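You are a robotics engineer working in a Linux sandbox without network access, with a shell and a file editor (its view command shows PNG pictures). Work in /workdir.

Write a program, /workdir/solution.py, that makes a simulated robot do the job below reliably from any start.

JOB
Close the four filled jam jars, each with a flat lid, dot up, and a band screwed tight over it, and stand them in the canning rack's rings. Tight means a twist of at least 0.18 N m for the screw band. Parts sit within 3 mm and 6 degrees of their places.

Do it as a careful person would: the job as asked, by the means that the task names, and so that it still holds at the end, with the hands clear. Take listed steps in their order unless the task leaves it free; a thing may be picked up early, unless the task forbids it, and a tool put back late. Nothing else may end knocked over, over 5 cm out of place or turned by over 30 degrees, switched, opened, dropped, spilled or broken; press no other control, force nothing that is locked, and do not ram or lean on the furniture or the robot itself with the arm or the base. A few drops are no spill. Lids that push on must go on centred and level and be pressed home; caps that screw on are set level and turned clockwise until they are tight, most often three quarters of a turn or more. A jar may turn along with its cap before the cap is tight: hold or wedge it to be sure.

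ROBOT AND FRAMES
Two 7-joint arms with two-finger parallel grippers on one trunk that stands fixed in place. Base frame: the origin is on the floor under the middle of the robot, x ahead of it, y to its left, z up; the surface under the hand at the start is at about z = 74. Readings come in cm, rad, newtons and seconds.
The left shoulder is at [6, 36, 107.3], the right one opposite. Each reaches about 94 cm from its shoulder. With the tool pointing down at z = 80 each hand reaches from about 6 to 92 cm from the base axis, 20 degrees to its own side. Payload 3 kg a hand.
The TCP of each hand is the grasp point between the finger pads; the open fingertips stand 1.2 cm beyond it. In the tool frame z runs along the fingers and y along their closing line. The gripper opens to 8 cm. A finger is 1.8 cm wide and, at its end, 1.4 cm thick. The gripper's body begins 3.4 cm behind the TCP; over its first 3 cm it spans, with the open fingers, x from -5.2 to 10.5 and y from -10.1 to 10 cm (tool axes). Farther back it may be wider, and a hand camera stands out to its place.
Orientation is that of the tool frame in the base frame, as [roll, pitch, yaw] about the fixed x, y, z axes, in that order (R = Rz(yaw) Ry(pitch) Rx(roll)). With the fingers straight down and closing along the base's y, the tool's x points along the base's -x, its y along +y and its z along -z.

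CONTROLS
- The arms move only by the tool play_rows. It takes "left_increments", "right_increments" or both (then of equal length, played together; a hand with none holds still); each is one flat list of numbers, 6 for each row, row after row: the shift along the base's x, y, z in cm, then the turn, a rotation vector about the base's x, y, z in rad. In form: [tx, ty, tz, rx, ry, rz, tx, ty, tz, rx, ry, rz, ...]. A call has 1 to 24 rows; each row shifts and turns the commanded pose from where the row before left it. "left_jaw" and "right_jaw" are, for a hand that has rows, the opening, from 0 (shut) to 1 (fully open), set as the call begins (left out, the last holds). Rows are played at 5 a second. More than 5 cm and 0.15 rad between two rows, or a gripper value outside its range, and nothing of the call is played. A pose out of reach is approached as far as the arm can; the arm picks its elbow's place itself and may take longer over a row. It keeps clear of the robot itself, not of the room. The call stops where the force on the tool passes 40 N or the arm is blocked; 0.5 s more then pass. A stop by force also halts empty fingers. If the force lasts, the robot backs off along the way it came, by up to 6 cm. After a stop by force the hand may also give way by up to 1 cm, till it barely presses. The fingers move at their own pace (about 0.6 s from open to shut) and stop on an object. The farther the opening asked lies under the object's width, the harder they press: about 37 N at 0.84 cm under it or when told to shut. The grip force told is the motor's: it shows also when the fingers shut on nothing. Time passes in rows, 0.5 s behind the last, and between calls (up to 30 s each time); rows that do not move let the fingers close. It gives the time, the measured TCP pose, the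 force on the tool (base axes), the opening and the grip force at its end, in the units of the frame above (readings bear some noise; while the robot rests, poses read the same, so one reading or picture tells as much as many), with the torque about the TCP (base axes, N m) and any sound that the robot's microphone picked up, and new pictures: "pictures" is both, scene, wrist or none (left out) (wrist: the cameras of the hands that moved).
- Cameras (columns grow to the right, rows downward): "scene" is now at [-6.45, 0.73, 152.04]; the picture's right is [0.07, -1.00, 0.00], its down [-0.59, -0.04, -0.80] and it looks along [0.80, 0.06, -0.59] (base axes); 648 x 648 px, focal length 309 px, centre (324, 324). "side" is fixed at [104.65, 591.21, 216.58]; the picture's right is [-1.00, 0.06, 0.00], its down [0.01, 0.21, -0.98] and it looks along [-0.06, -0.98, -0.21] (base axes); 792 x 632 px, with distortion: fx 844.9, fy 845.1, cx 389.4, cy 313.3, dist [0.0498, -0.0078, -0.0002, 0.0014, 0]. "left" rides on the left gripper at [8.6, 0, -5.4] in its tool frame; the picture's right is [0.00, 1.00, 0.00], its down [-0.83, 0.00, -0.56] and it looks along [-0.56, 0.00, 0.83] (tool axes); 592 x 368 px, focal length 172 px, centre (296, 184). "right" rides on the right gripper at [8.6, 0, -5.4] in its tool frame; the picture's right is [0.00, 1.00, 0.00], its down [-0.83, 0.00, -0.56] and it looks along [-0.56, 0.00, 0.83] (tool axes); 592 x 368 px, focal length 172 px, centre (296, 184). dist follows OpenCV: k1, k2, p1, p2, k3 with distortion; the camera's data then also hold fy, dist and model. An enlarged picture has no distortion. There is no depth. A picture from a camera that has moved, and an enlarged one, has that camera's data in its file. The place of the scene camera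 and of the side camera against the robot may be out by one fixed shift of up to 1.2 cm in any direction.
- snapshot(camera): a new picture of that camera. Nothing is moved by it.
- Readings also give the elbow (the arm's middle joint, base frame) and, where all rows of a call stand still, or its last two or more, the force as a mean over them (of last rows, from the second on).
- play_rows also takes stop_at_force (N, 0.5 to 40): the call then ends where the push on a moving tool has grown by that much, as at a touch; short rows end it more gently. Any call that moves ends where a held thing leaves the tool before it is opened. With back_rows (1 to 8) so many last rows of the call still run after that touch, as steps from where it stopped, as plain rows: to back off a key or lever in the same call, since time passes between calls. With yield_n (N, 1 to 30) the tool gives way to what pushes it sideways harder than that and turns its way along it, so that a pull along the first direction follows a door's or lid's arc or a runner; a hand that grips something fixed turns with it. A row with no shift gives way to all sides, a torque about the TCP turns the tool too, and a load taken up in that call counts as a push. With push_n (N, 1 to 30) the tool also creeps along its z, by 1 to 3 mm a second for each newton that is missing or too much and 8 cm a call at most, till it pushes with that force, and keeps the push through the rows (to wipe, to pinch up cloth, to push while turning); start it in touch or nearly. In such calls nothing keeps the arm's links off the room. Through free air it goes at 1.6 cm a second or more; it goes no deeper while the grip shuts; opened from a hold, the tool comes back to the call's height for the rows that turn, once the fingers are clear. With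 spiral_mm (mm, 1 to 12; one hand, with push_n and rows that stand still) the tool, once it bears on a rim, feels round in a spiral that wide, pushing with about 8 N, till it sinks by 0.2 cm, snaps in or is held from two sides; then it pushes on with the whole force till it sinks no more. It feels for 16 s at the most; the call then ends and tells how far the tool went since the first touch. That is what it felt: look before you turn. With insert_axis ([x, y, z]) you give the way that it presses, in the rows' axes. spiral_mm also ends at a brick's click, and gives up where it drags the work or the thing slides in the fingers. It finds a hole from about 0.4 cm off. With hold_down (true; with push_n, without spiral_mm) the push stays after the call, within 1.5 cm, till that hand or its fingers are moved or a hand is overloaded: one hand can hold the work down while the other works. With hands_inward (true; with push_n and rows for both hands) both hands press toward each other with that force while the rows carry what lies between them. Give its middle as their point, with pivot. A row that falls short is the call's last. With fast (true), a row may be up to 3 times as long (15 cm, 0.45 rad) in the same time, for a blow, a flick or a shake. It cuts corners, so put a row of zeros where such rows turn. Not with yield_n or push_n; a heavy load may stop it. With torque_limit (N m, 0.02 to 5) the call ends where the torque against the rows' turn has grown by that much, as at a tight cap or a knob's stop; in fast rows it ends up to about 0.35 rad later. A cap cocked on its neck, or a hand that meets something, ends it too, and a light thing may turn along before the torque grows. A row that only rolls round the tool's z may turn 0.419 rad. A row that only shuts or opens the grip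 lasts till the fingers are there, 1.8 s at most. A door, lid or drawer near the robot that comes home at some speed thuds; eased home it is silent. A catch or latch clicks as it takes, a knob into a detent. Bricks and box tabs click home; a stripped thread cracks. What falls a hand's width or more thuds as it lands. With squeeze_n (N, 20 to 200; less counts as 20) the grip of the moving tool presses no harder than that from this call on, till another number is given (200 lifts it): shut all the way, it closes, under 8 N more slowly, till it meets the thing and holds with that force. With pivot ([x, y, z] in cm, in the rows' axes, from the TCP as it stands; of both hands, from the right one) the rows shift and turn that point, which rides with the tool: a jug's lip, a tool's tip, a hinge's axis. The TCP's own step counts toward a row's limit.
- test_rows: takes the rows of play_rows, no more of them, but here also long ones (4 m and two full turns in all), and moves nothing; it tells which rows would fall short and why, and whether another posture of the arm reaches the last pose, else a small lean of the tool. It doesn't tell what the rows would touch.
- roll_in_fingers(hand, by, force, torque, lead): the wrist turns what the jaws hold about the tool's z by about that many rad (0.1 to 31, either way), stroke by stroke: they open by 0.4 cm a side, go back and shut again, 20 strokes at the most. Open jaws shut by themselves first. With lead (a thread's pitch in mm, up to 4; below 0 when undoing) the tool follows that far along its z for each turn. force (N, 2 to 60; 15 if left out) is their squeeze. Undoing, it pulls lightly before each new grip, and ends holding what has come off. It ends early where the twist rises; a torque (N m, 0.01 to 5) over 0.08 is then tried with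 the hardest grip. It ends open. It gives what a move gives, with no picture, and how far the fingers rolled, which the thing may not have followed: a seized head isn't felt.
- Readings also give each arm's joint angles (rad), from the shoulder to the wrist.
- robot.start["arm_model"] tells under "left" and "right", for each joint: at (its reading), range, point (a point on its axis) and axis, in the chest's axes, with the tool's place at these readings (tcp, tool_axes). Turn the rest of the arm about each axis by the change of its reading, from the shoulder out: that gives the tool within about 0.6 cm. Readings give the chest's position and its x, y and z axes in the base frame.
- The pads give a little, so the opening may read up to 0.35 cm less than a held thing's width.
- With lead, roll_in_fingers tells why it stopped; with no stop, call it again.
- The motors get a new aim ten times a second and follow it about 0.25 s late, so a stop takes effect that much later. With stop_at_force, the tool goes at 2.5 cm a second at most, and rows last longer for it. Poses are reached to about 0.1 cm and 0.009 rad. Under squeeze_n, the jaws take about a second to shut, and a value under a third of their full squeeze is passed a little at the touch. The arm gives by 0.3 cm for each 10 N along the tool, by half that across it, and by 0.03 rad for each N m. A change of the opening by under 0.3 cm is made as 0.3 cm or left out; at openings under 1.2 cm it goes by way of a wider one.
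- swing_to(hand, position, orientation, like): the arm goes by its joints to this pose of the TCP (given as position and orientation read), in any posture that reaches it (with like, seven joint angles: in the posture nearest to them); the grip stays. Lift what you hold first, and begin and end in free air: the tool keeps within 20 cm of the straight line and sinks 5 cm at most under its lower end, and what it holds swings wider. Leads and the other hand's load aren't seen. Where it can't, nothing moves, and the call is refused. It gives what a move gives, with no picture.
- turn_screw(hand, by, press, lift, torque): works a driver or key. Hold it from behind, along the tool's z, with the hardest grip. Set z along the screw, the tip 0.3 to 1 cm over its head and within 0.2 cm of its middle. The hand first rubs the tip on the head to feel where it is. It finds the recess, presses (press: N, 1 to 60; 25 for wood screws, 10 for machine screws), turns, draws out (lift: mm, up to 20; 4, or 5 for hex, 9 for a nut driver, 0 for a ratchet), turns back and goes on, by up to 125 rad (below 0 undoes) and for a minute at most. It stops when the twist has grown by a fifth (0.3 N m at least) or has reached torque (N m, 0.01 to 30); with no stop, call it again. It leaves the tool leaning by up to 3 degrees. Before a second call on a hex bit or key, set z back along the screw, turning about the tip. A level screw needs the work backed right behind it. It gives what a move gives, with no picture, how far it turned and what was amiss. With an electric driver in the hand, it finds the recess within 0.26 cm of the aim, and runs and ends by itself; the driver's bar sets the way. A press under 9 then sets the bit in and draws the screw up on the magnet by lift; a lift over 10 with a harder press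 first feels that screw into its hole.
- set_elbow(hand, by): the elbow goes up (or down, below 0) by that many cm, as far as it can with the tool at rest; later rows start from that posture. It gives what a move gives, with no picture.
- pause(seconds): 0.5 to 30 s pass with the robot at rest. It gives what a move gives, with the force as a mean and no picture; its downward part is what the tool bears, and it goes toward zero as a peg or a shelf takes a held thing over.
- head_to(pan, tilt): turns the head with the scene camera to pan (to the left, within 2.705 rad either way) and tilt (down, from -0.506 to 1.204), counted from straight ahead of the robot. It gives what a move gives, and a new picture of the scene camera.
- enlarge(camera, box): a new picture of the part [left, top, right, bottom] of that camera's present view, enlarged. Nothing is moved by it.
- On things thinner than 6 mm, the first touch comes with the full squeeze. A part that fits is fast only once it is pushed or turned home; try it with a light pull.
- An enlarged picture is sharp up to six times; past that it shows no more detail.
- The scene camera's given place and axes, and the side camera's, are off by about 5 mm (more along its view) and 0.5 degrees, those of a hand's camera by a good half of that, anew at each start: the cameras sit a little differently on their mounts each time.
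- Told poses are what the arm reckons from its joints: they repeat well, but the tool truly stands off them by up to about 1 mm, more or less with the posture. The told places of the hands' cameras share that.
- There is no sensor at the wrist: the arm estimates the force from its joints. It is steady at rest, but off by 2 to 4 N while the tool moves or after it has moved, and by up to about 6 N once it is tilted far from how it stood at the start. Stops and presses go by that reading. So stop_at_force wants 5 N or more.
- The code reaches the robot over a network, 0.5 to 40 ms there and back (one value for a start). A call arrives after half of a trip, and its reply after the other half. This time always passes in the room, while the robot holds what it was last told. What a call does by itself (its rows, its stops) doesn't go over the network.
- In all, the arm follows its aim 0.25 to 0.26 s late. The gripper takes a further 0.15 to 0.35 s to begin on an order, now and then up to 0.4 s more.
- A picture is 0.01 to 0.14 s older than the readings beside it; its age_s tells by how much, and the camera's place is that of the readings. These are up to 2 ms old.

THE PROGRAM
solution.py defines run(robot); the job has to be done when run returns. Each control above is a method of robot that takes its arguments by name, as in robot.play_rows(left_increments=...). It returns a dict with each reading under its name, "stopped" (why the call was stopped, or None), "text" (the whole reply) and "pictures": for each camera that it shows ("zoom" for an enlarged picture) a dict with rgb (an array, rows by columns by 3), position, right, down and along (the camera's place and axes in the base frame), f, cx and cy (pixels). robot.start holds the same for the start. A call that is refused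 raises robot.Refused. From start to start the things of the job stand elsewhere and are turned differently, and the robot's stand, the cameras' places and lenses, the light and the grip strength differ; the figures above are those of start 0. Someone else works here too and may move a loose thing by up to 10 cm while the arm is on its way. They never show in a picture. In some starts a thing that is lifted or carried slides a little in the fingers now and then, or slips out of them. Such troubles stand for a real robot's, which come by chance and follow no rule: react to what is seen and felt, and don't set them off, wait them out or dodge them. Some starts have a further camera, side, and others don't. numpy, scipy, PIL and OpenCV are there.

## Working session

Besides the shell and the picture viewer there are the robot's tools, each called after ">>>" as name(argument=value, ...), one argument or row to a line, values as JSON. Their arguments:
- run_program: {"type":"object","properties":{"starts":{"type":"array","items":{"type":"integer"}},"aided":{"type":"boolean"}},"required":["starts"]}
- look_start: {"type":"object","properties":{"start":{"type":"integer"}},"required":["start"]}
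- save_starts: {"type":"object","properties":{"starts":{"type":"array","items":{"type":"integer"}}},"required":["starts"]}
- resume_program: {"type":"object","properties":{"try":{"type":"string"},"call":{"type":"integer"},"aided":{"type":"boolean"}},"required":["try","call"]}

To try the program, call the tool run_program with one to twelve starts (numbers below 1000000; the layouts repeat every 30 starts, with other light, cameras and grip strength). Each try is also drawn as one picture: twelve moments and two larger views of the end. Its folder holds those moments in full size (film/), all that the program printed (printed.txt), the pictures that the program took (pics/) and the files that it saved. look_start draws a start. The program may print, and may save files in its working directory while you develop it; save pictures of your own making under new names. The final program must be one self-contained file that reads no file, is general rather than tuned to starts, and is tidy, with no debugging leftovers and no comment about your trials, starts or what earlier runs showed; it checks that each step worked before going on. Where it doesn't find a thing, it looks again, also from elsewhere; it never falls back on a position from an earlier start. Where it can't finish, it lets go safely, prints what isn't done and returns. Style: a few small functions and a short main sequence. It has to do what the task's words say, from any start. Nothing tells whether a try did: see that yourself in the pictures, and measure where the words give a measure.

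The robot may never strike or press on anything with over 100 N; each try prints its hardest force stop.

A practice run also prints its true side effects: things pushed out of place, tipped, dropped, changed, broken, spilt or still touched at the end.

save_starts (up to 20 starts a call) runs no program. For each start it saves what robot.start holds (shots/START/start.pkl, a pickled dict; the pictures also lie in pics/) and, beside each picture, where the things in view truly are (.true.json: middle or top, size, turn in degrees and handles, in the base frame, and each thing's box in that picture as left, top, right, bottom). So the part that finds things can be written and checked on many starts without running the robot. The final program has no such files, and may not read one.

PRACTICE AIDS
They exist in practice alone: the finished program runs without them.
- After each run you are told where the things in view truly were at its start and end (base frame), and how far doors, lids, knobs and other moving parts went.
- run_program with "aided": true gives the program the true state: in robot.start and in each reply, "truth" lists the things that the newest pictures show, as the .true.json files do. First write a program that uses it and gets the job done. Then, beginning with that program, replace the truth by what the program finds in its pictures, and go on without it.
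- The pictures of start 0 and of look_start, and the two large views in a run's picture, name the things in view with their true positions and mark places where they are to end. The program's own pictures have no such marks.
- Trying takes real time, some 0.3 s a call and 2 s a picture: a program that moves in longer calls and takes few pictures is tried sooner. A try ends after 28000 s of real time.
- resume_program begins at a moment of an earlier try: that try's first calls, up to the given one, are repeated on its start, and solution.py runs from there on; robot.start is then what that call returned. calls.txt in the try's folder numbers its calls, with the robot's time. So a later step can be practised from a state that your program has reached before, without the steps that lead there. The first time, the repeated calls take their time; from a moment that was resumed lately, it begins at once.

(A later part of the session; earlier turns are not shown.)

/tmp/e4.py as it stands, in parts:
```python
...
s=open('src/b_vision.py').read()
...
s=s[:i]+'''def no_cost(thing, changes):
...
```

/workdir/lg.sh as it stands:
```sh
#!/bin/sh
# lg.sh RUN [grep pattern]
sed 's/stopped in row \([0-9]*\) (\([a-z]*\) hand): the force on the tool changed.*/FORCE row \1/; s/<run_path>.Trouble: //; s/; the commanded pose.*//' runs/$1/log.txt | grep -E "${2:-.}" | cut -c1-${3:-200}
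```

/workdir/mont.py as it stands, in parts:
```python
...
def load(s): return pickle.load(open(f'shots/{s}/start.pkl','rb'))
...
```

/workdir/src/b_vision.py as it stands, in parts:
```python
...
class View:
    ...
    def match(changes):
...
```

>>> run_program(
  starts=[18,19,20,25,27,3,16,2,7,9,11,14],
  aided=true,
)

```text
start 18: the program ran to its end; ended at 1482 s after 813 calls; force stops 1, the hardest at 44 N; side effects: none; picture: runs/030_start18/film.png
truly, at the start (base frame, cm): canning rack middle [79.2, 8.3, 77.2], turned -86.0 degrees; filled jam jar middle [68.5, 24.7, 78.2], turned 142.0 degrees; flat jar lid middle [87.2, -7.6, 76.7], turned -86.0 degrees; filled jam jar middle [84.4, 25.7, 78.2], turned -89.0 degrees; flat jar lid middle [87.8, -15.6, 76.7], turned -86.0 degrees; filled jam jar middle [64.5, 14.3, 78.2], turned -173.0 degrees; flat jar lid middle [79.2, -8.2, 76.7], turned -86.0 degrees; filled jam jar middle [78.4, 36.4, 78.2], turned 41.0 degrees; flat jar lid middle [79.8, -16.2, 76.7], turned -86.0 degrees; screw band middle [85.7, -25.9, 75.5], turned 53.0 degrees; screw band middle [63.6, 2.5, 75.4], turned 178.0 degrees; screw band middle [67.7, -15.3, 75.5], turned 100.0 degrees; screw band middle [64.2, -8.4, 75.3], turned 97.0 degrees; lid stand middle [83.5, -11.9, 75.6], turned -86.0 degrees; canning board middle [77.0, 8.2, 74.4], turned -86.0 degrees
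truly, at the end (base frame, cm): canning rack middle [79.4, 8.4, 77.2], turned -86.0 degrees; filled jam jar middle [74.7, 12.5, 78.9], turned 58.0 degrees; flat jar lid middle [83.4, 13.2, 82.3], turned -14.0 degrees; filled jam jar middle [83.4, 13.1, 78.9], turned 53.0 degrees; flat jar lid middle [74.7, 12.5, 82.3], turned 89.0 degrees; filled jam jar middle [84.1, 4.3, 78.9], turned 45.0 degrees; flat jar lid middle [84.0, 4.3, 82.3], turned 93.0 degrees; filled jam jar middle [75.4, 3.7, 78.9], turned 121.0 degrees; flat jar lid middle [75.3, 3.7, 82.3], turned 35.0 degrees; screw band middle [75.4, 3.7, 82.0], turned -28.0 degrees; screw band middle [83.4, 13.1, 82.0], turned -159.0 degrees; screw band middle [74.7, 12.5, 82.0], turned -47.0 degrees; screw band middle [84.1, 4.3, 82.0], turned 154.0 degrees
All four jars are closed and stand in the rack.

start 19: the program ran to its end; ended at 1633 s after 883 calls; force stops 0; side effects: none; picture: runs/030_start19/film.png
truly, at the start (base frame, cm): canning rack middle [72.0, 11.5, 77.2], turned 1.0 degrees; filled jam jar middle [80.5, 31.0, 78.2], turned -85.0 degrees; flat jar lid middle [81.8, -4.4, 76.7], turned -90.0 degrees; filled jam jar middle [77.6, 39.1, 78.2], turned -94.0 degrees; flat jar lid middle [81.8, -12.4, 76.7], turned -90.0 degrees; filled jam jar middle [91.0, 42.6, 76.6], turned 85.0 degrees; flat jar lid middle [73.8, -4.4, 76.7], turned -90.0 degrees; filled jam jar middle [69.8, 43.9, 78.2], turned -157.0 degrees; flat jar lid middle [73.8, -12.4, 76.7], turned -90.0 degrees; screw band middle [76.9, -23.8, 75.5], turned -65.0 degrees; screw band middle [64.3, -3.0, 75.5], turned -90.0 degrees; screw band middle [59.1, -10.7, 75.4], turned -2.0 degrees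; screw band middle [63.8, -18.5, 75.5], turned -177.0 degrees; canning board middle [72.7, 12.1, 74.4], turned -90.0 degrees; lid stand middle [77.8, -8.4, 75.6], turned -90.0 degrees
truly, at the end (base frame, cm): canning rack middle [72.2, 11.5, 77.2], turned 1.0 degrees; filled jam jar middle [76.5, 16.1, 78.9], turned 133.0 degrees; flat jar lid middle [76.6, 16.1, 82.3], turned 58.0 degrees; filled jam jar middle [76.8, 7.4, 78.9], turned 48.0 degrees; flat jar lid middle [67.8, 16.0, 82.3], turned -75.0 degrees; filled jam jar middle [67.9, 7.0, 78.9], turned 37.0 degrees; flat jar lid middle [76.8, 7.3, 82.3], turned -149.0 degrees; filled jam jar middle [67.8, 15.9, 78.9], turned 147.0 degrees; flat jar lid middle [68.0, 6.9, 82.3], turned 130.0 degrees; screw band middle [67.9, 7.0, 82.0], turned 50.0 degrees; screw band middle [76.5, 16.1, 82.0], turned 62.0 degrees; screw band middle [76.8, 7.4, 82.0], turned 158.0 degrees; screw band middle [67.8, 15.9, 82.0], turned 82.0 degrees; desk fan vanes middle [25.6, -79.4, 79.7], turned to 0.0 degrees (shut 0.0, open 180.0)
truly, parts that move: desk fan vanes turns from 0 (shut) to 180 (open) degrees: 0 at the start, 0 to 0 on the way, 0 at the end
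Looking again: the right arm was stopped: stopped in row 4 (right hand): the held thing left th
All four jars are closed and stand in the rack.

start 20: the program ran to its end; ended at 1644 s after 906 calls; force stops 0; side effects: none; picture: runs/030_start20/film.png
truly, at the start (base frame, cm): canning rack middle [75.2, 12.0, 77.2], turned -90.0 degrees; filled jam jar middle [83.0, 35.9, 78.2], turned 133.0 degrees; flat jar lid middle [82.0, -4.5, 76.7], turned -90.0 degrees; filled jam jar middle [54.0, 42.9, 76.7], turned -80.0 degrees; flat jar lid middle [82.0, -12.5, 76.7], turned -90.0 degrees; filled jam jar middle [64.0, 29.4, 78.2], turned -70.0 degrees; flat jar lid middle [74.0, -4.5, 76.7], turned -90.0 degrees; filled jam jar middle [69.2, 46.7, 78.2], turned 41.0 degrees; flat jar lid middle [74.0, -12.5, 76.7], turned -90.0 degrees; screw band middle [82.3, -21.3, 75.5], turned -178.0 degrees; screw band middle [60.9, 10.8, 75.5], turned -76.0 degrees; screw band middle [64.4, -8.7, 75.5], turned -164.0 degrees; screw band middle [61.9, -22.6, 75.5], turned -84.0 degrees; lid stand middle [78.0, -8.5, 75.6], turned -90.0 degrees; canning board middle [73.0, 12.0, 74.4], turned -90.0 degrees
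truly, at the end (base frame, cm): canning rack middle [75.3, 12.0, 77.2], turned -90.0 degrees; filled jam jar middle [79.8, 16.4, 78.9], turned 86.0 degrees; flat jar lid middle [79.9, 16.3, 82.3], turned 101.0 degrees; filled jam jar middle [71.0, 7.5, 78.9], turned -15.0 degrees; flat jar lid middle [71.0, 16.5, 82.3], turned 166.0 degrees; filled jam jar middle [79.7, 7.5, 78.9], turned 101.0 degrees; flat jar lid middle [79.8, 7.5, 82.3], turned 79.0 degrees; filled jam jar middle [71.0, 16.5, 78.9], turned -36.0 degrees; flat jar lid middle [71.0, 7.5, 82.3], turned -139.0 degrees; screw band middle [71.0, 16.5, 82.0], turned 62.0 degrees; screw band middle [79.8, 16.4, 82.0], turned 125.0 degrees; screw band middle [79.7, 7.5, 82.0], turned -49.0 degrees; screw band middle [71.0, 7.5, 82.0], turned 102.0 degrees; desk fan vanes middle [25.6, -79.4, 79.7], turned to 0.0 degrees (shut 0.0, open 180.0)
truly, parts that move: desk fan vanes turns from 0 (shut) to 180 (open) degrees: 0 at the start, 0 to 0 on the way, 0 at the end
Looking again: there is no room to grip a jar
Looking again: there is no room to grip a jar
All four jars are closed and stand in the rack.

start 25: the program ran to its end; ended at 1459 s after 786 calls; force stops 0; side effects: none; picture: runs/030_start25/film.png
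truly, at the start (base frame, cm): canning rack middle [75.5, 3.9, 77.2], turned -88.0 degrees; filled jam jar middle [54.1, 2.0, 76.6], turned -81.0 degrees; flat jar lid middle [82.9, -12.3, 76.7], turned -88.0 degrees; filled jam jar middle [81.4, 29.6, 78.2], turned 118.0 degrees; flat jar lid middle [83.2, -20.3, 76.7], turned -88.0 degrees; filled jam jar middle [67.7, 19.4, 78.2], turned -20.0 degrees; flat jar lid middle [74.9, -12.6, 76.7], turned -88.0 degrees; filled jam jar middle [70.1, 28.4, 78.2], turned -142.0 degrees; flat jar lid middle [75.2, -20.6, 76.7], turned -88.0 degrees; screw band middle [81.8, -29.3, 75.5], turned -34.0 degrees; screw band middle [80.3, 19.7, 75.5], turned 20.0 degrees; screw band middle [60.1, -19.4, 75.3], turned -49.0 degrees; screw band middle [60.8, -30.9, 75.3], turned -81.0 degrees; canning board middle [73.3, 3.8, 74.4], turned -88.0 degrees; lid stand middle [79.0, -16.5, 75.6], turned -88.0 degrees; canning leaflet middle [99.8, 3.0, 87.3], turned -88.0 degrees
truly, at the end (base frame, cm): canning rack middle [75.6, 3.9, 77.2], turned -88.0 degrees; filled jam jar middle [71.2, -0.5, 78.9], turned -179.0 degrees; flat jar lid middle [79.9, 8.3, 82.3], turned 46.0 degrees; filled jam jar middle [80.2, -0.4, 78.9], turned -52.0 degrees; flat jar lid middle [71.1, 8.3, 82.3], turned -178.0 degrees; filled jam jar middle [79.9, 8.3, 78.9], turned 164.0 degrees; flat jar lid middle [80.1, -0.4, 82.3], turned 86.0 degrees; filled jam jar middle [71.0, 8.2, 78.9], turned 156.0 degrees; flat jar lid middle [71.3, -0.4, 82.3], turned 110.0 degrees; screw band middle [71.0, 8.2, 82.0], turned -141.0 degrees; screw band middle [79.9, 8.3, 82.0], turned -41.0 degrees; screw band middle [80.2, -0.4, 82.0], turned 140.0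 degrees; screw band middle [71.2, -0.5, 82.0], turned 65.0 degrees
All four jars are closed and stand in the rack.

start 27: the program ran to its end; ended at 2174 s after 1132 calls; force stops 0; side effects: none; picture: runs/030_start27/film.png
truly, at the start (base frame, cm): canning rack middle [75.2, -3.0, 77.2], turned -90.0 degrees; filled jam jar middle [85.7, 18.4, 78.2], turned -3.0 degrees; flat jar lid middle [82.0, -19.5, 76.7], turned -90.0 degrees; filled jam jar middle [91.6, 26.8, 76.6], turned 88.0 degrees; flat jar lid middle [82.0, -27.5, 76.7], turned -90.0 degrees; filled jam jar middle [54.2, 11.7, 76.7], turned 94.0 degrees; flat jar lid middle [74.0, -19.5, 76.7], turned -90.0 degrees; filled jam jar middle [74.1, 25.6, 78.2], turned 45.0 degrees; flat jar lid middle [74.0, -27.5, 76.7], turned -90.0 degrees; screw band middle [84.6, -38.9, 75.3], turned -120.0 degrees; screw band middle [59.9, -16.5, 75.5], turned -143.0 degrees; screw band middle [62.3, -30.1, 75.5], turned 158.0 degrees; screw band middle [65.1, -39.7, 75.4], turned -125.0 degrees; canning board middle [73.0, -3.0, 74.4], turned -90.0 degrees; lid stand middle [78.0, -23.5, 75.6], turned -90.0 degrees
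truly, at the end (base frame, cm): canning rack middle [75.4, -3.1, 77.2], turned -90.0 degrees; filled jam jar middle [79.7, 1.2, 78.9], turned 146.0 degrees; flat jar lid middle [79.8, 1.1, 82.3], turned 0.0 degrees; filled jam jar middle [71.1, -7.7, 78.9], turned -37.0 degrees; flat jar lid middle [71.1, 1.2, 82.3], turned -140.0 degrees; filled jam jar middle [71.1, 1.2, 78.9], turned -89.0 degrees; flat jar lid middle [79.9, -7.7, 82.3], turned -88.0 degrees; filled jam jar middle [79.8, -7.6, 78.9], turned 4.0 degrees; flat jar lid middle [71.1, -7.7, 82.3], turned -141.0 degrees; screw band middle [71.1, 1.2, 82.0], turned 57.0 degrees; screw band middle [79.7, 1.2, 82.0], turned -161.0 degrees; screw band middle [79.8, -7.6, 82.0], turned 78.0 degrees; screw band middle [71.1, -7.7, 82.0], turned 92.0 degrees
Looking again: a jar did not come to rest at its height
Looking again: a jar did not come to rest at its height
All four jars are closed and stand in the rack.

start 3: the program ran to its end; ended at 1431 s after 792 calls; force stops 0; side effects: none; picture: runs/030_start3/film.png
truly, at the start (base frame, cm): canning rack middle [75.2, 2.0, 77.2], turned -90.0 degrees; filled jam jar middle [58.0, 25.5, 77.8], turned 102.0 degrees; flat jar lid middle [82.0, -14.5, 76.7], turned -90.0 degrees; filled jam jar middle [86.2, 28.9, 78.2], turned -81.0 degrees; flat jar lid middle [82.0, -22.5, 76.7], turned -90.0 degrees; filled jam jar middle [79.1, 19.0, 78.2], turned 27.0 degrees; flat jar lid middle [74.0, -14.5, 76.7], turned -90.0 degrees; filled jam jar middle [70.7, 34.0, 78.2], turned -100.0 degrees; flat jar lid middle [74.0, -22.5, 76.7], turned -90.0 degrees; screw band middle [84.5, -32.8, 75.4], turned -159.0 degrees; screw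 band middle [60.5, -8.7, 75.5], turned -23.0 degrees; screw band middle [64.5, -21.8, 75.5], turned -90.0 degrees; screw band middle [65.1, -30.0, 75.5], turned 94.0 degrees; canning board middle [73.0, 2.0, 74.4], turned -90.0 degrees; lid stand middle [78.0, -18.5, 75.6], turned -90.0 degrees
truly, at the end (base frame, cm): canning rack middle [75.4, 2.1, 77.2], turned -90.0 degrees; filled jam jar middle [70.9, -2.4, 78.9], turned -43.0 degrees; flat jar lid middle [79.8, 6.4, 82.3], turned 9.0 degrees; filled jam jar middle [79.7, -2.4, 78.9], turned -67.0 degrees; flat jar lid middle [70.9, 6.5, 82.3], turned 64.0 degrees; filled jam jar middle [79.7, 6.4, 78.9], turned 124.0 degrees; flat jar lid middle [79.7, -2.5, 82.3], turned 164.0 degrees; filled jam jar middle [71.0, 6.5, 78.9], turned 14.0 degrees; flat jar lid middle [70.9, -2.4, 82.3], turned -143.0 degrees; screw band middle [70.9, -2.4, 82.0], turned -17.0 degrees; screw band middle [79.7, 6.4, 82.0], turned 7.0 degrees; screw band middle [79.7, -2.4, 82.0], turned 131.0 degrees; screw band middle [71.0, 6.5, 82.0], turned 161.0 degrees
All four jars are closed and stand in the rack.

start 16: the program ran to its end; ended at 1802 s after 939 calls; force stops 0; side effects: none; picture: runs/030_start16/film.png
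truly, at the start (base frame, cm): canning rack middle [80.2, 7.0, 77.2], turned -90.0 degrees; filled jam jar middle [85.0, 24.0, 78.2], turned -120.0 degrees; flat jar lid middle [87.0, -9.5, 76.7], turned -90.0 degrees; filled jam jar middle [73.4, 34.4, 78.2], turned -151.0 degrees; flat jar lid middle [87.0, -17.5, 76.7], turned -90.0 degrees; filled jam jar middle [59.4, 14.9, 76.6], turned -86.0 degrees; flat jar lid middle [79.0, -9.5, 76.7], turned -90.0 degrees; filled jam jar middle [81.9, 42.3, 78.2], turned 9.0 degrees; flat jar lid middle [79.0, -17.5, 76.7], turned -90.0 degrees; screw band middle [63.7, -26.5, 75.3], turned 121.0 degrees; screw band middle [84.8, -29.5, 75.4], turned -102.0 degrees; screw band middle [64.1, -4.6, 75.4], turned -99.0 degrees; screw band middle [72.1, -15.9, 75.5], turned 77.0 degrees; lid stand middle [83.0, -13.5, 75.6], turned -90.0 degrees
truly, at the end (base frame, cm): canning rack middle [80.3, 7.0, 77.2], turned -90.0 degrees; filled jam jar middle [84.8, 11.3, 78.9], turned 16.0 degrees; flat jar lid middle [84.8, 11.4, 82.3], turned -4.0 degrees; filled jam jar middle [84.7, 2.7, 78.9], turned 28.0 degrees; flat jar lid middle [76.1, 11.5, 82.3], turned 117.0 degrees; filled jam jar middle [76.1, 11.5, 78.9], turned 21.0 degrees; flat jar lid middle [84.7, 2.7, 82.3], turned 68.0 degrees; filled jam jar middle [75.9, 2.6, 78.9], turned -106.0 degrees; flat jar lid middle [76.0, 2.7, 82.3], turned -157.0 degrees; screw band middle [75.9, 2.6, 82.0], turned 34.0 degrees; screw band middle [76.1, 11.5, 82.0], turned 129.0 degrees; screw band middle [84.8, 11.3, 82.0], turned -58.0 degrees; screw band middle [84.7, 2.7, 82.0], turned 141.0 degrees
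Looking again: the fingers missed their grip
Looking again: the right arm was stopped: stopped in row 4 (right hand): the held thing left th
All four jars are closed and stand in the rack.

start 2: the program ran to its end; ended at 1439 s after 802 calls; force stops 0; side effects: none; picture: runs/030_start2/film.png
truly, at the start (base frame, cm): canning rack middle [74.3, 1.0, 77.2], turned -89.0 degrees; filled jam jar middle [83.8, 19.7, 78.2], turned -146.0 degrees; flat jar lid middle [81.3, -15.4, 76.7], turned -89.0 degrees; filled jam jar middle [59.3, 25.7, 78.2], turned -101.0 degrees; flat jar lid middle [81.4, -23.4, 76.7], turned -89.0 degrees; filled jam jar middle [72.7, 18.9, 78.2], turned 30.0 degrees; flat jar lid middle [73.3, -15.5, 76.7], turned -89.0 degrees; filled jam jar middle [70.1, 31.9, 78.2], turned -86.0 degrees; flat jar lid middle [73.4, -23.5, 76.7], turned -89.0 degrees; screw band middle [86.0, -34.9, 75.2], turned 61.0 degrees; screw band middle [63.8, -14.1, 75.5], turned -89.0 degrees; screw band middle [66.1, -23.1, 75.5], turned -50.0 degrees; screw band middle [59.2, -1.9, 75.5], turned 60.0 degrees; lid stand middle [77.3, -19.4, 75.6], turned -89.0 degrees; canning board middle [72.1, 1.0, 74.4], turned -89.0 degrees
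truly, at the end (base frame, cm): canning rack middle [74.5, 1.0, 77.2], turned -89.0 degrees; filled jam jar middle [78.8, 5.4, 78.9], turned 138.0 degrees; flat jar lid middle [78.8, 5.4, 82.3], turned 160.0 degrees; filled jam jar middle [70.3, -3.5, 78.9], turned 62.0 degrees; flat jar lid middle [70.1, 5.4, 82.3], turned -101.0 degrees; filled jam jar middle [79.0, -3.5, 78.9], turned 3.0 degrees; flat jar lid middle [79.0, -3.6, 82.3], turned -90.0 degrees; filled jam jar middle [70.1, 5.4, 78.9], turned -147.0 degrees; flat jar lid middle [70.3, -3.4, 82.3], turned 104.0 degrees; screw band middle [70.3, -3.5, 82.0], turned 129.0 degrees; screw band middle [79.0, -3.5, 82.0], turned 161.0 degrees; screw band middle [70.1, 5.4, 82.0], turned -147.0 degrees; screw band middle [78.8, 5.4, 82.0], turned -145.0 degrees
All four jars are closed and stand in the rack.

start 7: the program ran to its end; ended at 1514 s after 853 calls; force stops 0; side effects: none; picture: runs/030_start7/film.png
truly, at the start (base frame, cm): canning rack middle [75.2, -3.0, 77.2], turned -90.0 degrees; filled jam jar middle [80.0, 14.0, 78.2], turned -120.0 degrees; flat jar lid middle [82.0, -19.5, 76.7], turned -90.0 degrees; filled jam jar middle [80.5, 23.2, 78.2], turned -41.0 degrees; flat jar lid middle [82.0, -27.5, 76.7], turned -90.0 degrees; filled jam jar middle [65.9, 20.5, 78.2], turned 176.0 degrees; flat jar lid middle [74.0, -19.5, 76.7], turned -90.0 degrees; filled jam jar middle [72.3, 32.0, 78.2], turned 149.0 degrees; flat jar lid middle [74.0, -27.5, 76.7], turned -90.0 degrees; screw band middle [78.1, -38.1, 75.5], turned -134.0 degrees; screw band middle [64.8, -21.9, 75.5], turned -3.0 degrees; screw band middle [61.1, -35.1, 75.5], turned 102.0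 degrees; screw band middle [58.8, -10.9, 75.3], turned 93.0 degrees; canning board middle [73.0, -3.0, 74.4], turned -90.0 degrees; lid stand middle [78.0, -23.5, 75.6], turned -90.0 degrees
truly, at the end (base frame, cm): canning rack middle [75.3, -3.1, 77.2], turned -90.0 degrees; filled jam jar middle [79.8, 1.3, 78.9], turned 97.0 degrees; flat jar lid middle [79.7, 1.3, 82.3], turned 90.0 degrees; filled jam jar middle [79.7, -7.4, 78.9], turned 172.0 degrees; flat jar lid middle [70.9, 1.1, 82.3], turned -139.0 degrees; filled jam jar middle [70.9, 1.1, 78.9], turned 88.0 degrees; flat jar lid middle [79.8, -7.4, 82.3], turned 163.0 degrees; filled jam jar middle [71.0, -7.5, 78.9], turned -77.0 degrees; flat jar lid middle [71.0, -7.5, 82.3], turned 93.0 degrees; screw band middle [70.9, 1.1, 82.0], turned 96.0 degrees; screw band middle [79.7, -7.4, 82.0], turned 155.0 degrees; screw band middle [71.0, -7.5, 82.0], turned -166.0 degrees; screw band middle [79.8, 1.3, 82.0], turned 81.0 degrees
Looking again: a jar is not where it was
All four jars are closed and stand in the rack.

start 9: the program ran to its end; ended at 1458 s after 809 calls; force stops 0; side effects: none; picture: runs/030_start9/film.png
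truly, at the start (base frame, cm): canning rack middle [75.2, 12.0, 77.2], turned -90.0 degrees; filled jam jar middle [58.1, 35.5, 77.9], turned 129.0 degrees; flat jar lid middle [82.0, -4.5, 76.7], turned -90.0 degrees; filled jam jar middle [60.8, 20.9, 78.2], turned 165.0 degrees; flat jar lid middle [82.0, -12.5, 76.7], turned -90.0 degrees; filled jam jar middle [69.0, 29.5, 78.2], turned -70.0 degrees; flat jar lid middle [74.0, -4.5, 76.7], turned -90.0 degrees; filled jam jar middle [72.9, 43.9, 78.2], turned -38.0 degrees; flat jar lid middle [74.0, -12.5, 76.7], turned -90.0 degrees; screw band middle [86.7, -19.8, 75.4], turned 99.0 degrees; screw band middle [68.1, -20.7, 75.5], turned -107.0 degrees; screw band middle [65.7, -6.7, 75.5], turned 101.0 degrees; screw band middle [59.1, 10.6, 75.4], turned -59.0 degrees; canning board middle [73.0, 12.0, 74.4], turned -90.0 degrees; lid stand middle [78.0, -8.5, 75.6], turned -90.0 degrees; canning leaflet middle [99.8, 14.9, 87.3], turned -94.0 degrees
truly, at the end (base frame, cm): canning rack middle [75.4, 12.0, 77.2], turned -90.0 degrees; filled jam jar middle [71.0, 7.3, 78.9], turned -117.0 degrees; flat jar lid middle [79.9, 16.3, 82.3], turned 50.0 degrees; filled jam jar middle [79.9, 7.5, 78.9], turned -106.0 degrees; flat jar lid middle [71.1, 16.6, 82.3], turned -174.0 degrees; filled jam jar middle [79.9, 16.3, 78.9], turned 130.0 degrees; flat jar lid middle [79.9, 7.5, 82.3], turned -31.0 degrees; filled jam jar middle [71.1, 16.5, 78.9], turned -92.0 degrees; flat jar lid middle [71.0, 7.3, 82.3], turned 129.0 degrees; screw band middle [71.1, 16.5, 82.0], turned -109.0 degrees; screw band middle [71.0, 7.3, 82.0], turned 15.0 degrees; screw band middle [79.9, 7.5, 82.0], turned 152.0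 degrees; screw band middle [79.9, 16.3, 82.0], turned 49.0 degrees; desk fan vanes middle [25.6, -79.4, 79.7], turned to 0.0 degrees (shut 0.0, open 180.0)
truly, parts that move: desk fan vanes turns from 0 (shut) to 180 (open) degrees: 0 at the start, 0 to 0 on the way, 0 at the end
All four jars are closed and stand in the rack.

start 11: the program ran to its end; ended at 1343 s after 792 calls; force stops 0; side effects: none; picture: runs/030_start11/film.png
truly, at the start (base frame, cm): canning rack middle [75.2, 12.0, 77.2], turned -90.0 degrees; filled jam jar middle [58.1, 25.0, 77.9], turned 163.0 degrees; flat jar lid middle [82.0, -4.5, 76.7], turned -90.0 degrees; filled jam jar middle [81.7, 35.1, 78.2], turned -171.0 degrees; flat jar lid middle [82.0, -12.5, 76.7], turned -90.0 degrees; filled jam jar middle [70.2, 28.6, 78.2], turned 16.0 degrees; flat jar lid middle [74.0, -4.5, 76.7], turned -90.0 degrees; filled jam jar middle [69.4, 43.3, 78.2], turned -172.0 degrees; flat jar lid middle [74.0, -12.5, 76.7], turned -90.0 degrees; screw band middle [79.5, -24.2, 75.5], turned -24.0 degrees; screw band middle [62.4, -4.6, 75.5], turned -59.0 degrees; screw band middle [62.2, -15.8, 75.5], turned 36.0 degrees; screw band middle [60.5, -24.8, 75.2], turned -103.0 degrees; canning board middle [73.0, 12.0, 74.4], turned -90.0 degrees; lid stand middle [78.0, -8.5, 75.6], turned -90.0 degrees; canning leaflet middle [98.3, 16.6, 87.3], turned -90.0 degrees
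truly, at the end (base frame, cm): canning rack middle [75.3, 12.0, 77.2], turned -90.0 degrees; filled jam jar middle [71.0, 16.4, 78.9], turned -17.0 degrees; flat jar lid middle [79.7, 16.4, 82.3], turned 107.0 degrees; filled jam jar middle [79.7, 7.6, 78.9], turned -4.0 degrees; flat jar lid middle [71.0, 16.5, 82.3], turned 99.0 degrees; filled jam jar middle [79.7, 16.4, 78.9], turned -86.0 degrees; flat jar lid middle [79.8, 7.6, 82.3], turned 71.0 degrees; filled jam jar middle [71.0, 7.4, 78.9], turned -3.0 degrees; flat jar lid middle [71.0, 7.5, 82.3], turned 140.0 degrees; screw band middle [71.0, 16.4, 82.0], turned 127.0 degrees; screw band middle [79.7, 16.4, 82.0], turned 141.0 degrees; screw band middle [79.7, 7.6, 82.0], turned 152.0 degrees; screw band middle [71.0, 7.4, 82.0], turned 30.0 degrees; desk fan vanes middle [25.6, -79.4, 79.7], turned to 0.0 degrees (shut 0.0, open 180.0)
truly, parts that move: desk fan vanes turns from 0 (shut) to 180 (open) degrees: 0 at the start, 0 to 0 on the way, 0 at the end
All four jars are closed and stand in the rack.

start 14: the program ran to its end; ended at 1523 s after 836 calls; force stops 0; side effects: none; picture: runs/030_start14/film.png
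truly, at the start (base frame, cm): canning rack middle [75.2, 7.0, 77.2], turned -90.0 degrees; filled jam jar middle [58.1, 4.3, 77.9], turned 147.0 degrees; flat jar lid middle [82.0, -9.5, 76.7], turned -90.0 degrees; filled jam jar middle [78.7, 27.4, 78.2], turned 123.0 degrees; flat jar lid middle [82.0, -17.5, 76.7], turned -90.0 degrees; filled jam jar middle [58.0, 14.1, 77.9], turned -138.0 degrees; flat jar lid middle [74.0, -9.5, 76.7], turned -90.0 degrees; filled jam jar middle [74.3, 40.9, 78.2], turned -30.0 degrees; flat jar lid middle [74.0, -17.5, 76.7], turned -90.0 degrees; screw band middle [87.2, -25.1, 75.3], turned -54.0 degrees; screw band middle [65.9, -8.8, 75.5], turned -173.0 degrees; screw band middle [64.5, -16.8, 75.5], turned -90.0 degrees; screw band middle [63.7, -27.7, 75.5], turned 122.0 degrees; lid stand middle [78.0, -13.5, 75.6], turned -90.0 degrees; canning board middle [73.0, 7.0, 74.4], turned -90.0 degrees
truly, at the end (base frame, cm): canning rack middle [75.3, 7.1, 77.2], turned -90.0 degrees; filled jam jar middle [79.7, 2.6, 78.9], turned 95.0 degrees; flat jar lid middle [79.8, 11.4, 82.3], turned -96.0 degrees; filled jam jar middle [79.8, 11.4, 78.9], turned -153.0 degrees; flat jar lid middle [70.9, 11.2, 82.3], turned -166.0 degrees; filled jam jar middle [71.0, 11.2, 78.9], turned 118.0 degrees; flat jar lid middle [79.7, 2.6, 82.3], turned 44.0 degrees; filled jam jar middle [70.9, 2.5, 78.9], turned -46.0 degrees; flat jar lid middle [71.0, 2.5, 82.3], turned -14.0 degrees; screw band middle [71.0, 11.2, 82.0], turned 75.0 degrees; screw band middle [79.8, 11.4, 82.0], turned -105.0 degrees; screw band middle [79.7, 2.6, 82.0], turned -148.0 degrees; screw band middle [70.9, 2.5, 82.1], turned -142.0 degrees
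Looking again: a lid does not sit right
All four jars are closed and stand in the rack.
```

```bash
cd /workdir && rm -rf src_bak6 && cp -r src src_bak6 && cat > exp/t21.py <<'E'
import glob,re,sys
for f in sorted(glob.glob(f'runs/{sys.argv[1]}_*/log.txt')):
    out=[];cur='';zs=[];felts={'jar':[],'lid':[],'band':[]};kind=None;n=0
    for l in open(f):
        if 'PICK' in l:
            if cur: out.append(cur); cur=''
            if kind: felts[kind].append(n)
            kind=re.search(r'PICK (jar|lid|band)',l)[1]; n=0
        if 'LETGO' in l and kind: felts[kind].append(n); kind=None
        if 'felt' in l: n+=1
        m=re.search(r'screw (True|False) turned (\S+) \[\s*(\S+)\s+(\S+)\s+(\S+)\s*\]',l)
        if m: cur+=f"{m[1][0]}{float(m[2]):.1f} "; zs.append(float(m[5]))
        if 'TROUBLE' in l and cur: cur+='TR '
    if cur: out.append(cur)
    if kind: felts[kind].append(n)
    print(f[9:16],'| '.join(out).replace('F4.2','S').replace('F0.6','f'),'minz',sorted(zs)[:2],*[k+':'+''.join(map(str,v)) for k,v in felts.items()])
E
python3 exp/t21.py 030; python3 exp/t19.py 030; for r in runs/030_*; do ./lg.sh ${r#runs/} 'END' | cut -d' ' -f4-; done | tr '\n' ';'
```

```text
start11 S S T0.1 f T0.1 f | S S T0.5 f T0.1 f | S f S T0.0 f T0.1 f | S S T0.3 f T0.2 f  minz [81.77, 81.84] jar:11111111 lid:1111 band:1311
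start14 S T0.2 f f S T0.2 f T0.1 f | S f S T0.3 f f S T0.3 f T0.5 f | S S T0.0 f T0.1 f | S T0.0 f T0.1 f  minz [81.27, 81.81] jar:11111111 lid:1111 band:1111
start16 S S T0.2 f T0.4 f | S S T0.1 f T0.2 f | T0.1 f f S T0.1 f T0.4 f | S S T0.2 f T0.3 f | S S T0.1 f T0.1 f  minz [81.78, 81.8] jar:0111011111 lid:1111 band:3111
start18 S f S T0.6 f T0.3 f | S f S T0.3 f T0.4 f | S f S T0.3 f T0.0 f | S f S T0.1 f f F0.8 T0.1 f T0.2 f  minz [81.45, 81.73] jar:11111111 lid:1111 band:1111
start19 S f S T-0.0 f T0.1 f | S f S T0.5 f T0.2 f | S f S f S T0.0 f T0.3 f | S f S T0.1 f T0.2 f  minz [81.34, 81.44] jar:111111111 lid:11011 band:1112
start2/ S S T0.1 f T0.0 f | S S f S T0.1 f T0.1 f | S S T0.2 f T0.3 f | S S T0.3 f T0.2 f  minz [81.81, 81.81] jar:11111111 lid:1111 band:1112
start20 S f S f S T0.1 f T0.0 f | S S T0.1 f T0.1 f | S S T0.0 f T0.3 f | S f T3.8 T0.0 f T0.1 f  minz [81.28, 81.68] jar:1111110021 lid:1111 band:1311
start25 S S T0.0 f T0.5 f | S S T0.3 f T0.2 f | S S T0.3 f T0.0 f | S S T0.3 f T0.6 f  minz [81.44, 81.82] jar:11111111 lid:1111 band:1111
start27 S T0.1 f f S T0.1 f T0.0 f | S f S T0.3 f T0.1 f | S f S T0.3 f T0.3 f | S f S f S T0.2 f f S T0.3 f T0.1 f  minz [81.4, 81.72] jar:11111117711 lid:1111 band:1411
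start3/ S f S T0.1 f T0.0 f | S f S f S T0.1 f T0.1 f | S f S T0.3 f T0.1 f | S f S f S T0.1 f T0.3 f  minz [81.32, 81.35] jar:11111111 lid:1111 band:1111
start7/ S S T0.0 f T0.1 f | S S T0.1 f T0.1 f | S f S T0.2 f T0.1 f | S f S T0.2 f T0.2 f  minz [81.79, 81.82] jar:011111111 lid:1111 band:1151
start9/ S f S T0.1 f T0.2 f | S T0.5 f f S T0.1 f T0.1 f | S f S T0.1 f f S T0.5 f T0.2 f | S S T0.3 f T0.2 f  minz [81.41, 81.75] jar:11111111 lid:1111 band:1111
0 30 w 4.54 4.6 sank 1.54 off [0.3  0.22 0.22 0.22 0.2  0.2  0.14 0.14 0.14 0.14 0.14 0.1  0.1  0.1 ] tilt [1. 1. 0. 0. 0.]
1 9 w 4.55 4.6 sank 1.41 off [0.14 0.1  0.1  0.1  0.1  0.1  0.1  0.   0.  ] tilt [0. 0. 0. 0. 0.]
2 7 w 4.52 4.59 sank 1.44 off [0.22 0.2  0.14 0.14 0.1  0.   0.  ] tilt [0. 0. 0. 0. 0.]
3 1 w 4.6 4.6 sank 1.37 off [0.1] tilt [0.]
4 1 w 4.59 4.59 sank 1.24 off [0.1] tilt [0.]
real 2253 cpu 207;real 2683 cpu 290;real 3160 cpu 410;real 2725 cpu 280;real 2812 cpu 335;real 2479 cpu 271;real 2850 cpu 334;real 2596 cpu 297;real 3648 cpu 451;real 2643 cpu 273;real 2741 cpu 310;real 2681 cpu 248;
```

```bash
cd /workdir && cat > exp/t22.py <<'E'
import glob,re,sys,pickle,numpy as np
out=[]
for d in sorted(glob.glob(f'runs/{sys.argv[1]}_*')):
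    L={l['call']:l for l in pickle.load(open(d+'/locs.pkl','rb'))}; cur=[]
    for l in open(d+'/log.txt'):
        m=re.match(r'\[(\d+) t',l)
        if not m: continue
        c=int(m[1])
        if 'PICK' in l or 'SURVEY' in l:
            if any(e[0]=='s' for e in cur): out.append((d[9:],cur))
            cur=[]
        if m:=re.search(r'screw (True|False) turned (\S+) \[\s*(\S+)\s+(\S+)\s+(\S+)\s*\].*F (.*) Tz (\S+)',l): cur.append(('s',m[1]=='True',float(m[2]),float(m[5]),float(m[7]),eval(m[6])))
        if 'seen band' in l and c in L and L[c]['truth']:
            x=L[c]; T=lambda n:min([t for t in x['truth'] if n in t['name']],key=lambda t:np.linalg.norm(x['seen']['top']-t['centre']),default=None)
            b,j=T('band'),T('jam jar')
            if b and j: cur.append(('hover' if x['pose'][0][2]>86 else 'near',x['seen']['top'][2],b['centre'][2]+.7,(b['yaw']-j['yaw'])%360,x['spread'][2],c))
pickle.dump(out,open('/tmp/t22.pkl','wb'))
for name,cur in out:
    k=[i for i,e in enumerate(cur) if e[0]=='s'][0]; s='';last=None
    for e in cur[k-1:]:
        if e[0]=='s': s+=' '+('T' if e[1] else 'F')+f'{e[2]:.1f}'
        else:
            if e[0]=='hover':
                if last is not None: s+=f' Δ{np.radians((last-e[3]+20)%360-20):.1f}'
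                last=e[3]; s+=f' [{e[1]-82:+.2f}/{e[2]-82:.1f}]'
            else: s+=f' ({e[1]-82:+.2f})'
    print(name[:7],s.replace('+0.','.').replace('-0.','-.').replace('F4.2','S').replace('F0.6','f').replace(' Δ0.0','').replace('/0.0','')[:190])
E
python3 exp/t22.py 030
```

```text
start11  [.41/0.5] S (.32) Δ4.1 [.21/0.2] S (.06) Δ3.8 [-.06] T0.1 f (-.03) Δ0.1 [-.04] T0.1 f (-.02) [-.03]
start11  [.39/0.5] S (.28) Δ4.2 [.20/0.2] S (-.04) Δ3.8 [-.09] T0.5 f (.02) [-.13] T0.1 f (-.02) Δ-.0 [-.10]
start11  [.47/0.5] S (.24) Δ4.2 [.13/0.2] f S (-.03) Δ3.8 [-.08] T0.0 f (-.02) [-.09] T0.1 f (.02) [-.12]
start11  [.50/0.5] S (.22) Δ4.2 [.20/0.2] S (.01) (-.04) Δ3.7 [-.08] T0.3 f (-.03) [-.08] T0.2 f (-.04) [-.08]
start14  [.51/0.5] S (.22) Δ4.2 [.19/0.2] T0.2 f (.19) Δ0.8 [.17/0.2] f S (-.03) Δ2.9 [-.02] T0.2 f (.02) [-.01] T0.1 f (.01) [.01]
start14  [.45/0.5] S (.26) Δ4.1 [.17/0.2] f S (-.00) Δ3.8 [-.06] T0.3 f (-.03) [-.05] f S (-.03) [-.06] T0.3 f (-.03) [-.04] T0.5 f (-.02) [-.05]
start14  [.47/0.5] S (.24) Δ4.2 [.22/0.2] S (-.01) Δ3.7 [-.03] T0.0 f (-.01) [-.06] T0.1 f (-.01) [-.05]
start14  [.45/0.5] S (.23) Δ4.2 [.16/0.2] T0.0 f (.27) Δ0.5 [.13/0.2] T0.1 f (.20) Δ0.7 [.09/0.1]
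start16  [.56/0.5] S (.28) Δ4.2 [.27/0.2] S (.05) Δ3.7 [.01] T0.2 f (.02) [-.04] T0.4 f (.06) [-.05]
start16  [.56/0.5] S (.27) Δ4.2 [.26/0.2] S (.01) Δ3.8 [.01] T0.1 f (.01) [-.02] T0.2 f (.03) [-.03]
start16  [-.01] T0.1 f (.02) Δ0.1 [-.06] f S (.00) [-.03] T0.1 f (.02) [-.03] T0.4 f (.04) [-.03]
start16  [.56/0.5] S (.25) Δ4.2 [.29/0.2] S (-.00) Δ3.8 [.02] T0.2 f (.01) [-.06] T0.3 f (.03) [-.04]
start16  [.56/0.5] S (.27) Δ4.1 [.27/0.2] S (.01) Δ3.9 [-.03] T0.1 f (.03) [-.00] T0.1 f (.01) [-.01]
start18  [.44/0.5] S (.20) Δ4.2 [.17/0.2] f S (-.03) Δ3.8 [-.09] T0.6 f (.04) [-.08] T0.3 f (.02) [-.08]
start18  [.46/0.5] S (.23) Δ4.1 [.17/0.2] f S (-.05) Δ3.8 [-.07] T0.3 f (-.01) [-.08] T0.4 f (-.01) Δ-.0 [-.07]
start18  [.50/0.5] S (.20) Δ4.2 [.17/0.2] f S (-.06) Δ3.8 [-.05] T0.3 f (.03) [-.08] T0.0 f (.04) [-.08]
start18  [.42/0.5] S (.22) Δ4.2 [.17/0.2] f S (-.05) Δ3.8 [-.05] T0.1 f (-.05) [-.06] f F0.8 (-.03) [-.06] T0.1 f (.02) [-.10] T0.2 f (.00) [-.09]
start19  [.32/0.5] S (.14) Δ4.2 [.04/0.2] f S (-.09) Δ3.8 [-.14] T-.0 f (-.00) [-.17] T0.1 f (-.08) [-.16]
start19  [.46/0.5] S (.20) Δ4.0 [.12/0.2] f S (-.07) Δ3.9 [-.14] T0.5 f (-.05) [-.11] T0.2 f (-.06) [-.13]
start19  [.45/0.5] S (.14) Δ4.2 [.06/0.2] f S (.22) (-.04) Δ3.8 [-.12] f S (-.07) [-.12] T0.0 f (-.09) [-.10] T0.3 f (-.11) [-.11]
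start19  [.44/0.5] S (.16) Δ4.1 [.08/0.2] f S (-.07) Δ3.8 [-.11] T0.1 f (-.09) [-.12] T0.2 f (-.11) [-.14]
start2  [.58/0.5] S (.48) Δ4.2 [.29/0.2] S (.17) Δ3.7 [.09] T0.1 f (.05) [.08] T0.0 f (.07) [.06]
start2  [.57/0.5] S (.42) Δ4.2 [.25/0.2] S (.08) Δ3.8 [.06] f S (.11) [.06] T0.1 f (.05) [.04] T0.1 f (.05) [.04]
start2  [.50/0.5] S (.49) Δ4.2 [.26/0.2] S (.18) Δ3.7 [.06] T0.2 f (.05) [.05] T0.3 f (.06) [.05]
start2  [.53/0.5] S (.44) Δ4.0 [.27/0.2] S (.18) Δ3.9 [.03] T0.3 f (.04) [.06] T0.2 f (.07) [.07]
start20  [.39/0.5] S (.23) Δ4.2 [.16/0.2] f S (.00) Δ3.8 [-.03] f S (.01) Δ0.1 [-.04] T0.1 f (.07) [-.08] T0.0 f (.05) Δ-.0 [-.07]
start20  [.43/0.5] S (.20) Δ4.2 [.25/0.2] S (-.01) Δ3.7 [-.03] T0.1 f (.10) [-.07] T0.1 f (.07) [-.08]
start20  [.54/0.5] S (.24) Δ4.2 [.23/0.2] S (-.05) Δ3.8 [-.03] T0.0 f (-.01) [-.03] T0.3 f (.02) [-.07]
start20  [.54/0.5] S (.21) Δ4.2 [.15/0.2] f T3.8 (.02) Δ3.7 [-.03] T0.0 f (-.03) [-.02] T0.1 f (.04) [-.08]
start25  [.51/0.5] S (.18) Δ4.2 [.24/0.2] S (-.05) Δ3.8 [-.01] T0.0 f (.00) [-.02] T0.5 f (-.01) [-.05]
start25  [.54/0.5] S (.19) Δ4.2 [.25/0.2] S (-.00) Δ3.8 [-.02] T0.3 f (-.02) [-.07] T0.2 f (-.02) [-.04]
start25  [.52/0.5] S (.18) Δ4.1 [.27/0.2] S (-.06) Δ3.8 [-.04] T0.3 f (-.01) [-.03] T0.0 f (-.04) [-.03]
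start25  [.40/0.5] S (.19) Δ4.0 [.23/0.2] S (-.04) Δ3.8 [-.03] T0.3 f (-.03) [-.05] T0.6 f (.03) [-.06]
start27  [.42/0.5] S (.31) Δ3.8 [.14/0.2] T0.1 f (.17) Δ0.7 [.11/0.2] f S (.01) Δ3.4 [-.05] T0.1 f (-.04) [-.04] T0.0 f (-.04) [-.06]
start27  [.60/0.7] S (.28) Δ4.0 [.13/0.2] f S (-.00) Δ3.8 [-.04] T0.3 f (-.06) [-.07] T0.1 f (-.04) [-.05]
start27  [.41/0.5] S (.19) Δ4.1 [.15/0.2] f S (-.00) Δ3.8 [-.05] T0.3 f (-.04) [-.06] T0.3 f (-.04) [-.06]
start27  [.38/0.5] S (.29) Δ4.1 [.14/0.2] f S (.01) Δ3.8 [-.08] f S (-.01) [-.08] T0.2 f (-.04) [-.08] f S (-.01) [-.06] T0.3 f (-.05) [-.07] T0.1 f (-.03) [-.05]
start3  [.40/0.5] S (.32) Δ4.2 [.15/0.2] f S (.10) Δ3.8 [-.02] T0.1 f (-.03) [-.02] T0.0 f (-.03) Δ0.1 [-.03]
start3  [.52/0.5] S (.16) Δ4.2 [.14/0.2] f S (-.05) Δ3.8 [-.04] f S (-.05) [-.03] T0.1 f (.04) [-.04] T0.1 f (-.05) [-.05]
start3  [.54/0.5] S (.30) Δ4.0 [.17/0.2] f S (-.04) Δ4.0 [-.03] T0.3 f (-.03) [-.07] T0.1 f (.03) [-.05]
start3  [.51/0.5] S (.17) Δ4.1 [.16/0.2] f S (-.05) Δ3.9 [-.03] f S (-.04) [-.03] T0.1 f (.01) [-.07] T0.3 f (-.03) Δ-.0 [-.06]
start7  [.52/0.5] S (.30) Δ4.1 [.22/0.2] S (.07) Δ3.8 [-.02] T0.0 f (-.01) [-.02] T0.1 f (-.02) [-.02]
start7  [.48/0.5] S (.30) Δ4.2 [.21/0.2] S (.05) Δ3.8 [-.01] T0.1 f (-.03) Δ-.0 [-.01] T0.1 f (-.02) [-.02]
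start7  [.47/0.5] S (.30) Δ4.2 [.17/0.2] f S (.03) Δ3.8 [-.03] T0.2 f (-.03) Δ-.0 [-.04] T0.1 f (-.03) [-.04]
start7  [.47/0.5] S (.29) Δ4.2 [.15/0.2] f S (.04) Δ3.8 [-.03] T0.2 f (-.02) [-.04] T0.2 f (-.04) [-.04]
start9  [.47/0.5] S (.31) Δ4.1 [.19/0.2] f S (.10) Δ3.8 [-.00] T0.1 f (.00) [-.03] T0.2 f (-.04) [-.04]
start9  [.44/0.5] S (.37) Δ3.9 [.18/0.2] T0.5 f (.16) Δ1.1 [.07/0.2] f S (.08) Δ2.8 [-.03] T0.1 f (-.03) [-.02] T0.1 f (-.03) [-.01]
start9  [.54/0.5] S (.24) Δ4.1 [.20/0.2] f S (-.05) Δ3.8 [-.01] T0.1 f (.05) [-.03] f S (-.03) [-.00] T0.5 f (.01) [-.03] T0.2 f (-.01) [-.07]
start9  [.57/0.5] S (.24) Δ4.2 [.21/0.2] S (-.01) Δ3.7 [-.04] T0.3 f (.00) [-.03] T0.2 f (-.01) [-.03]
```

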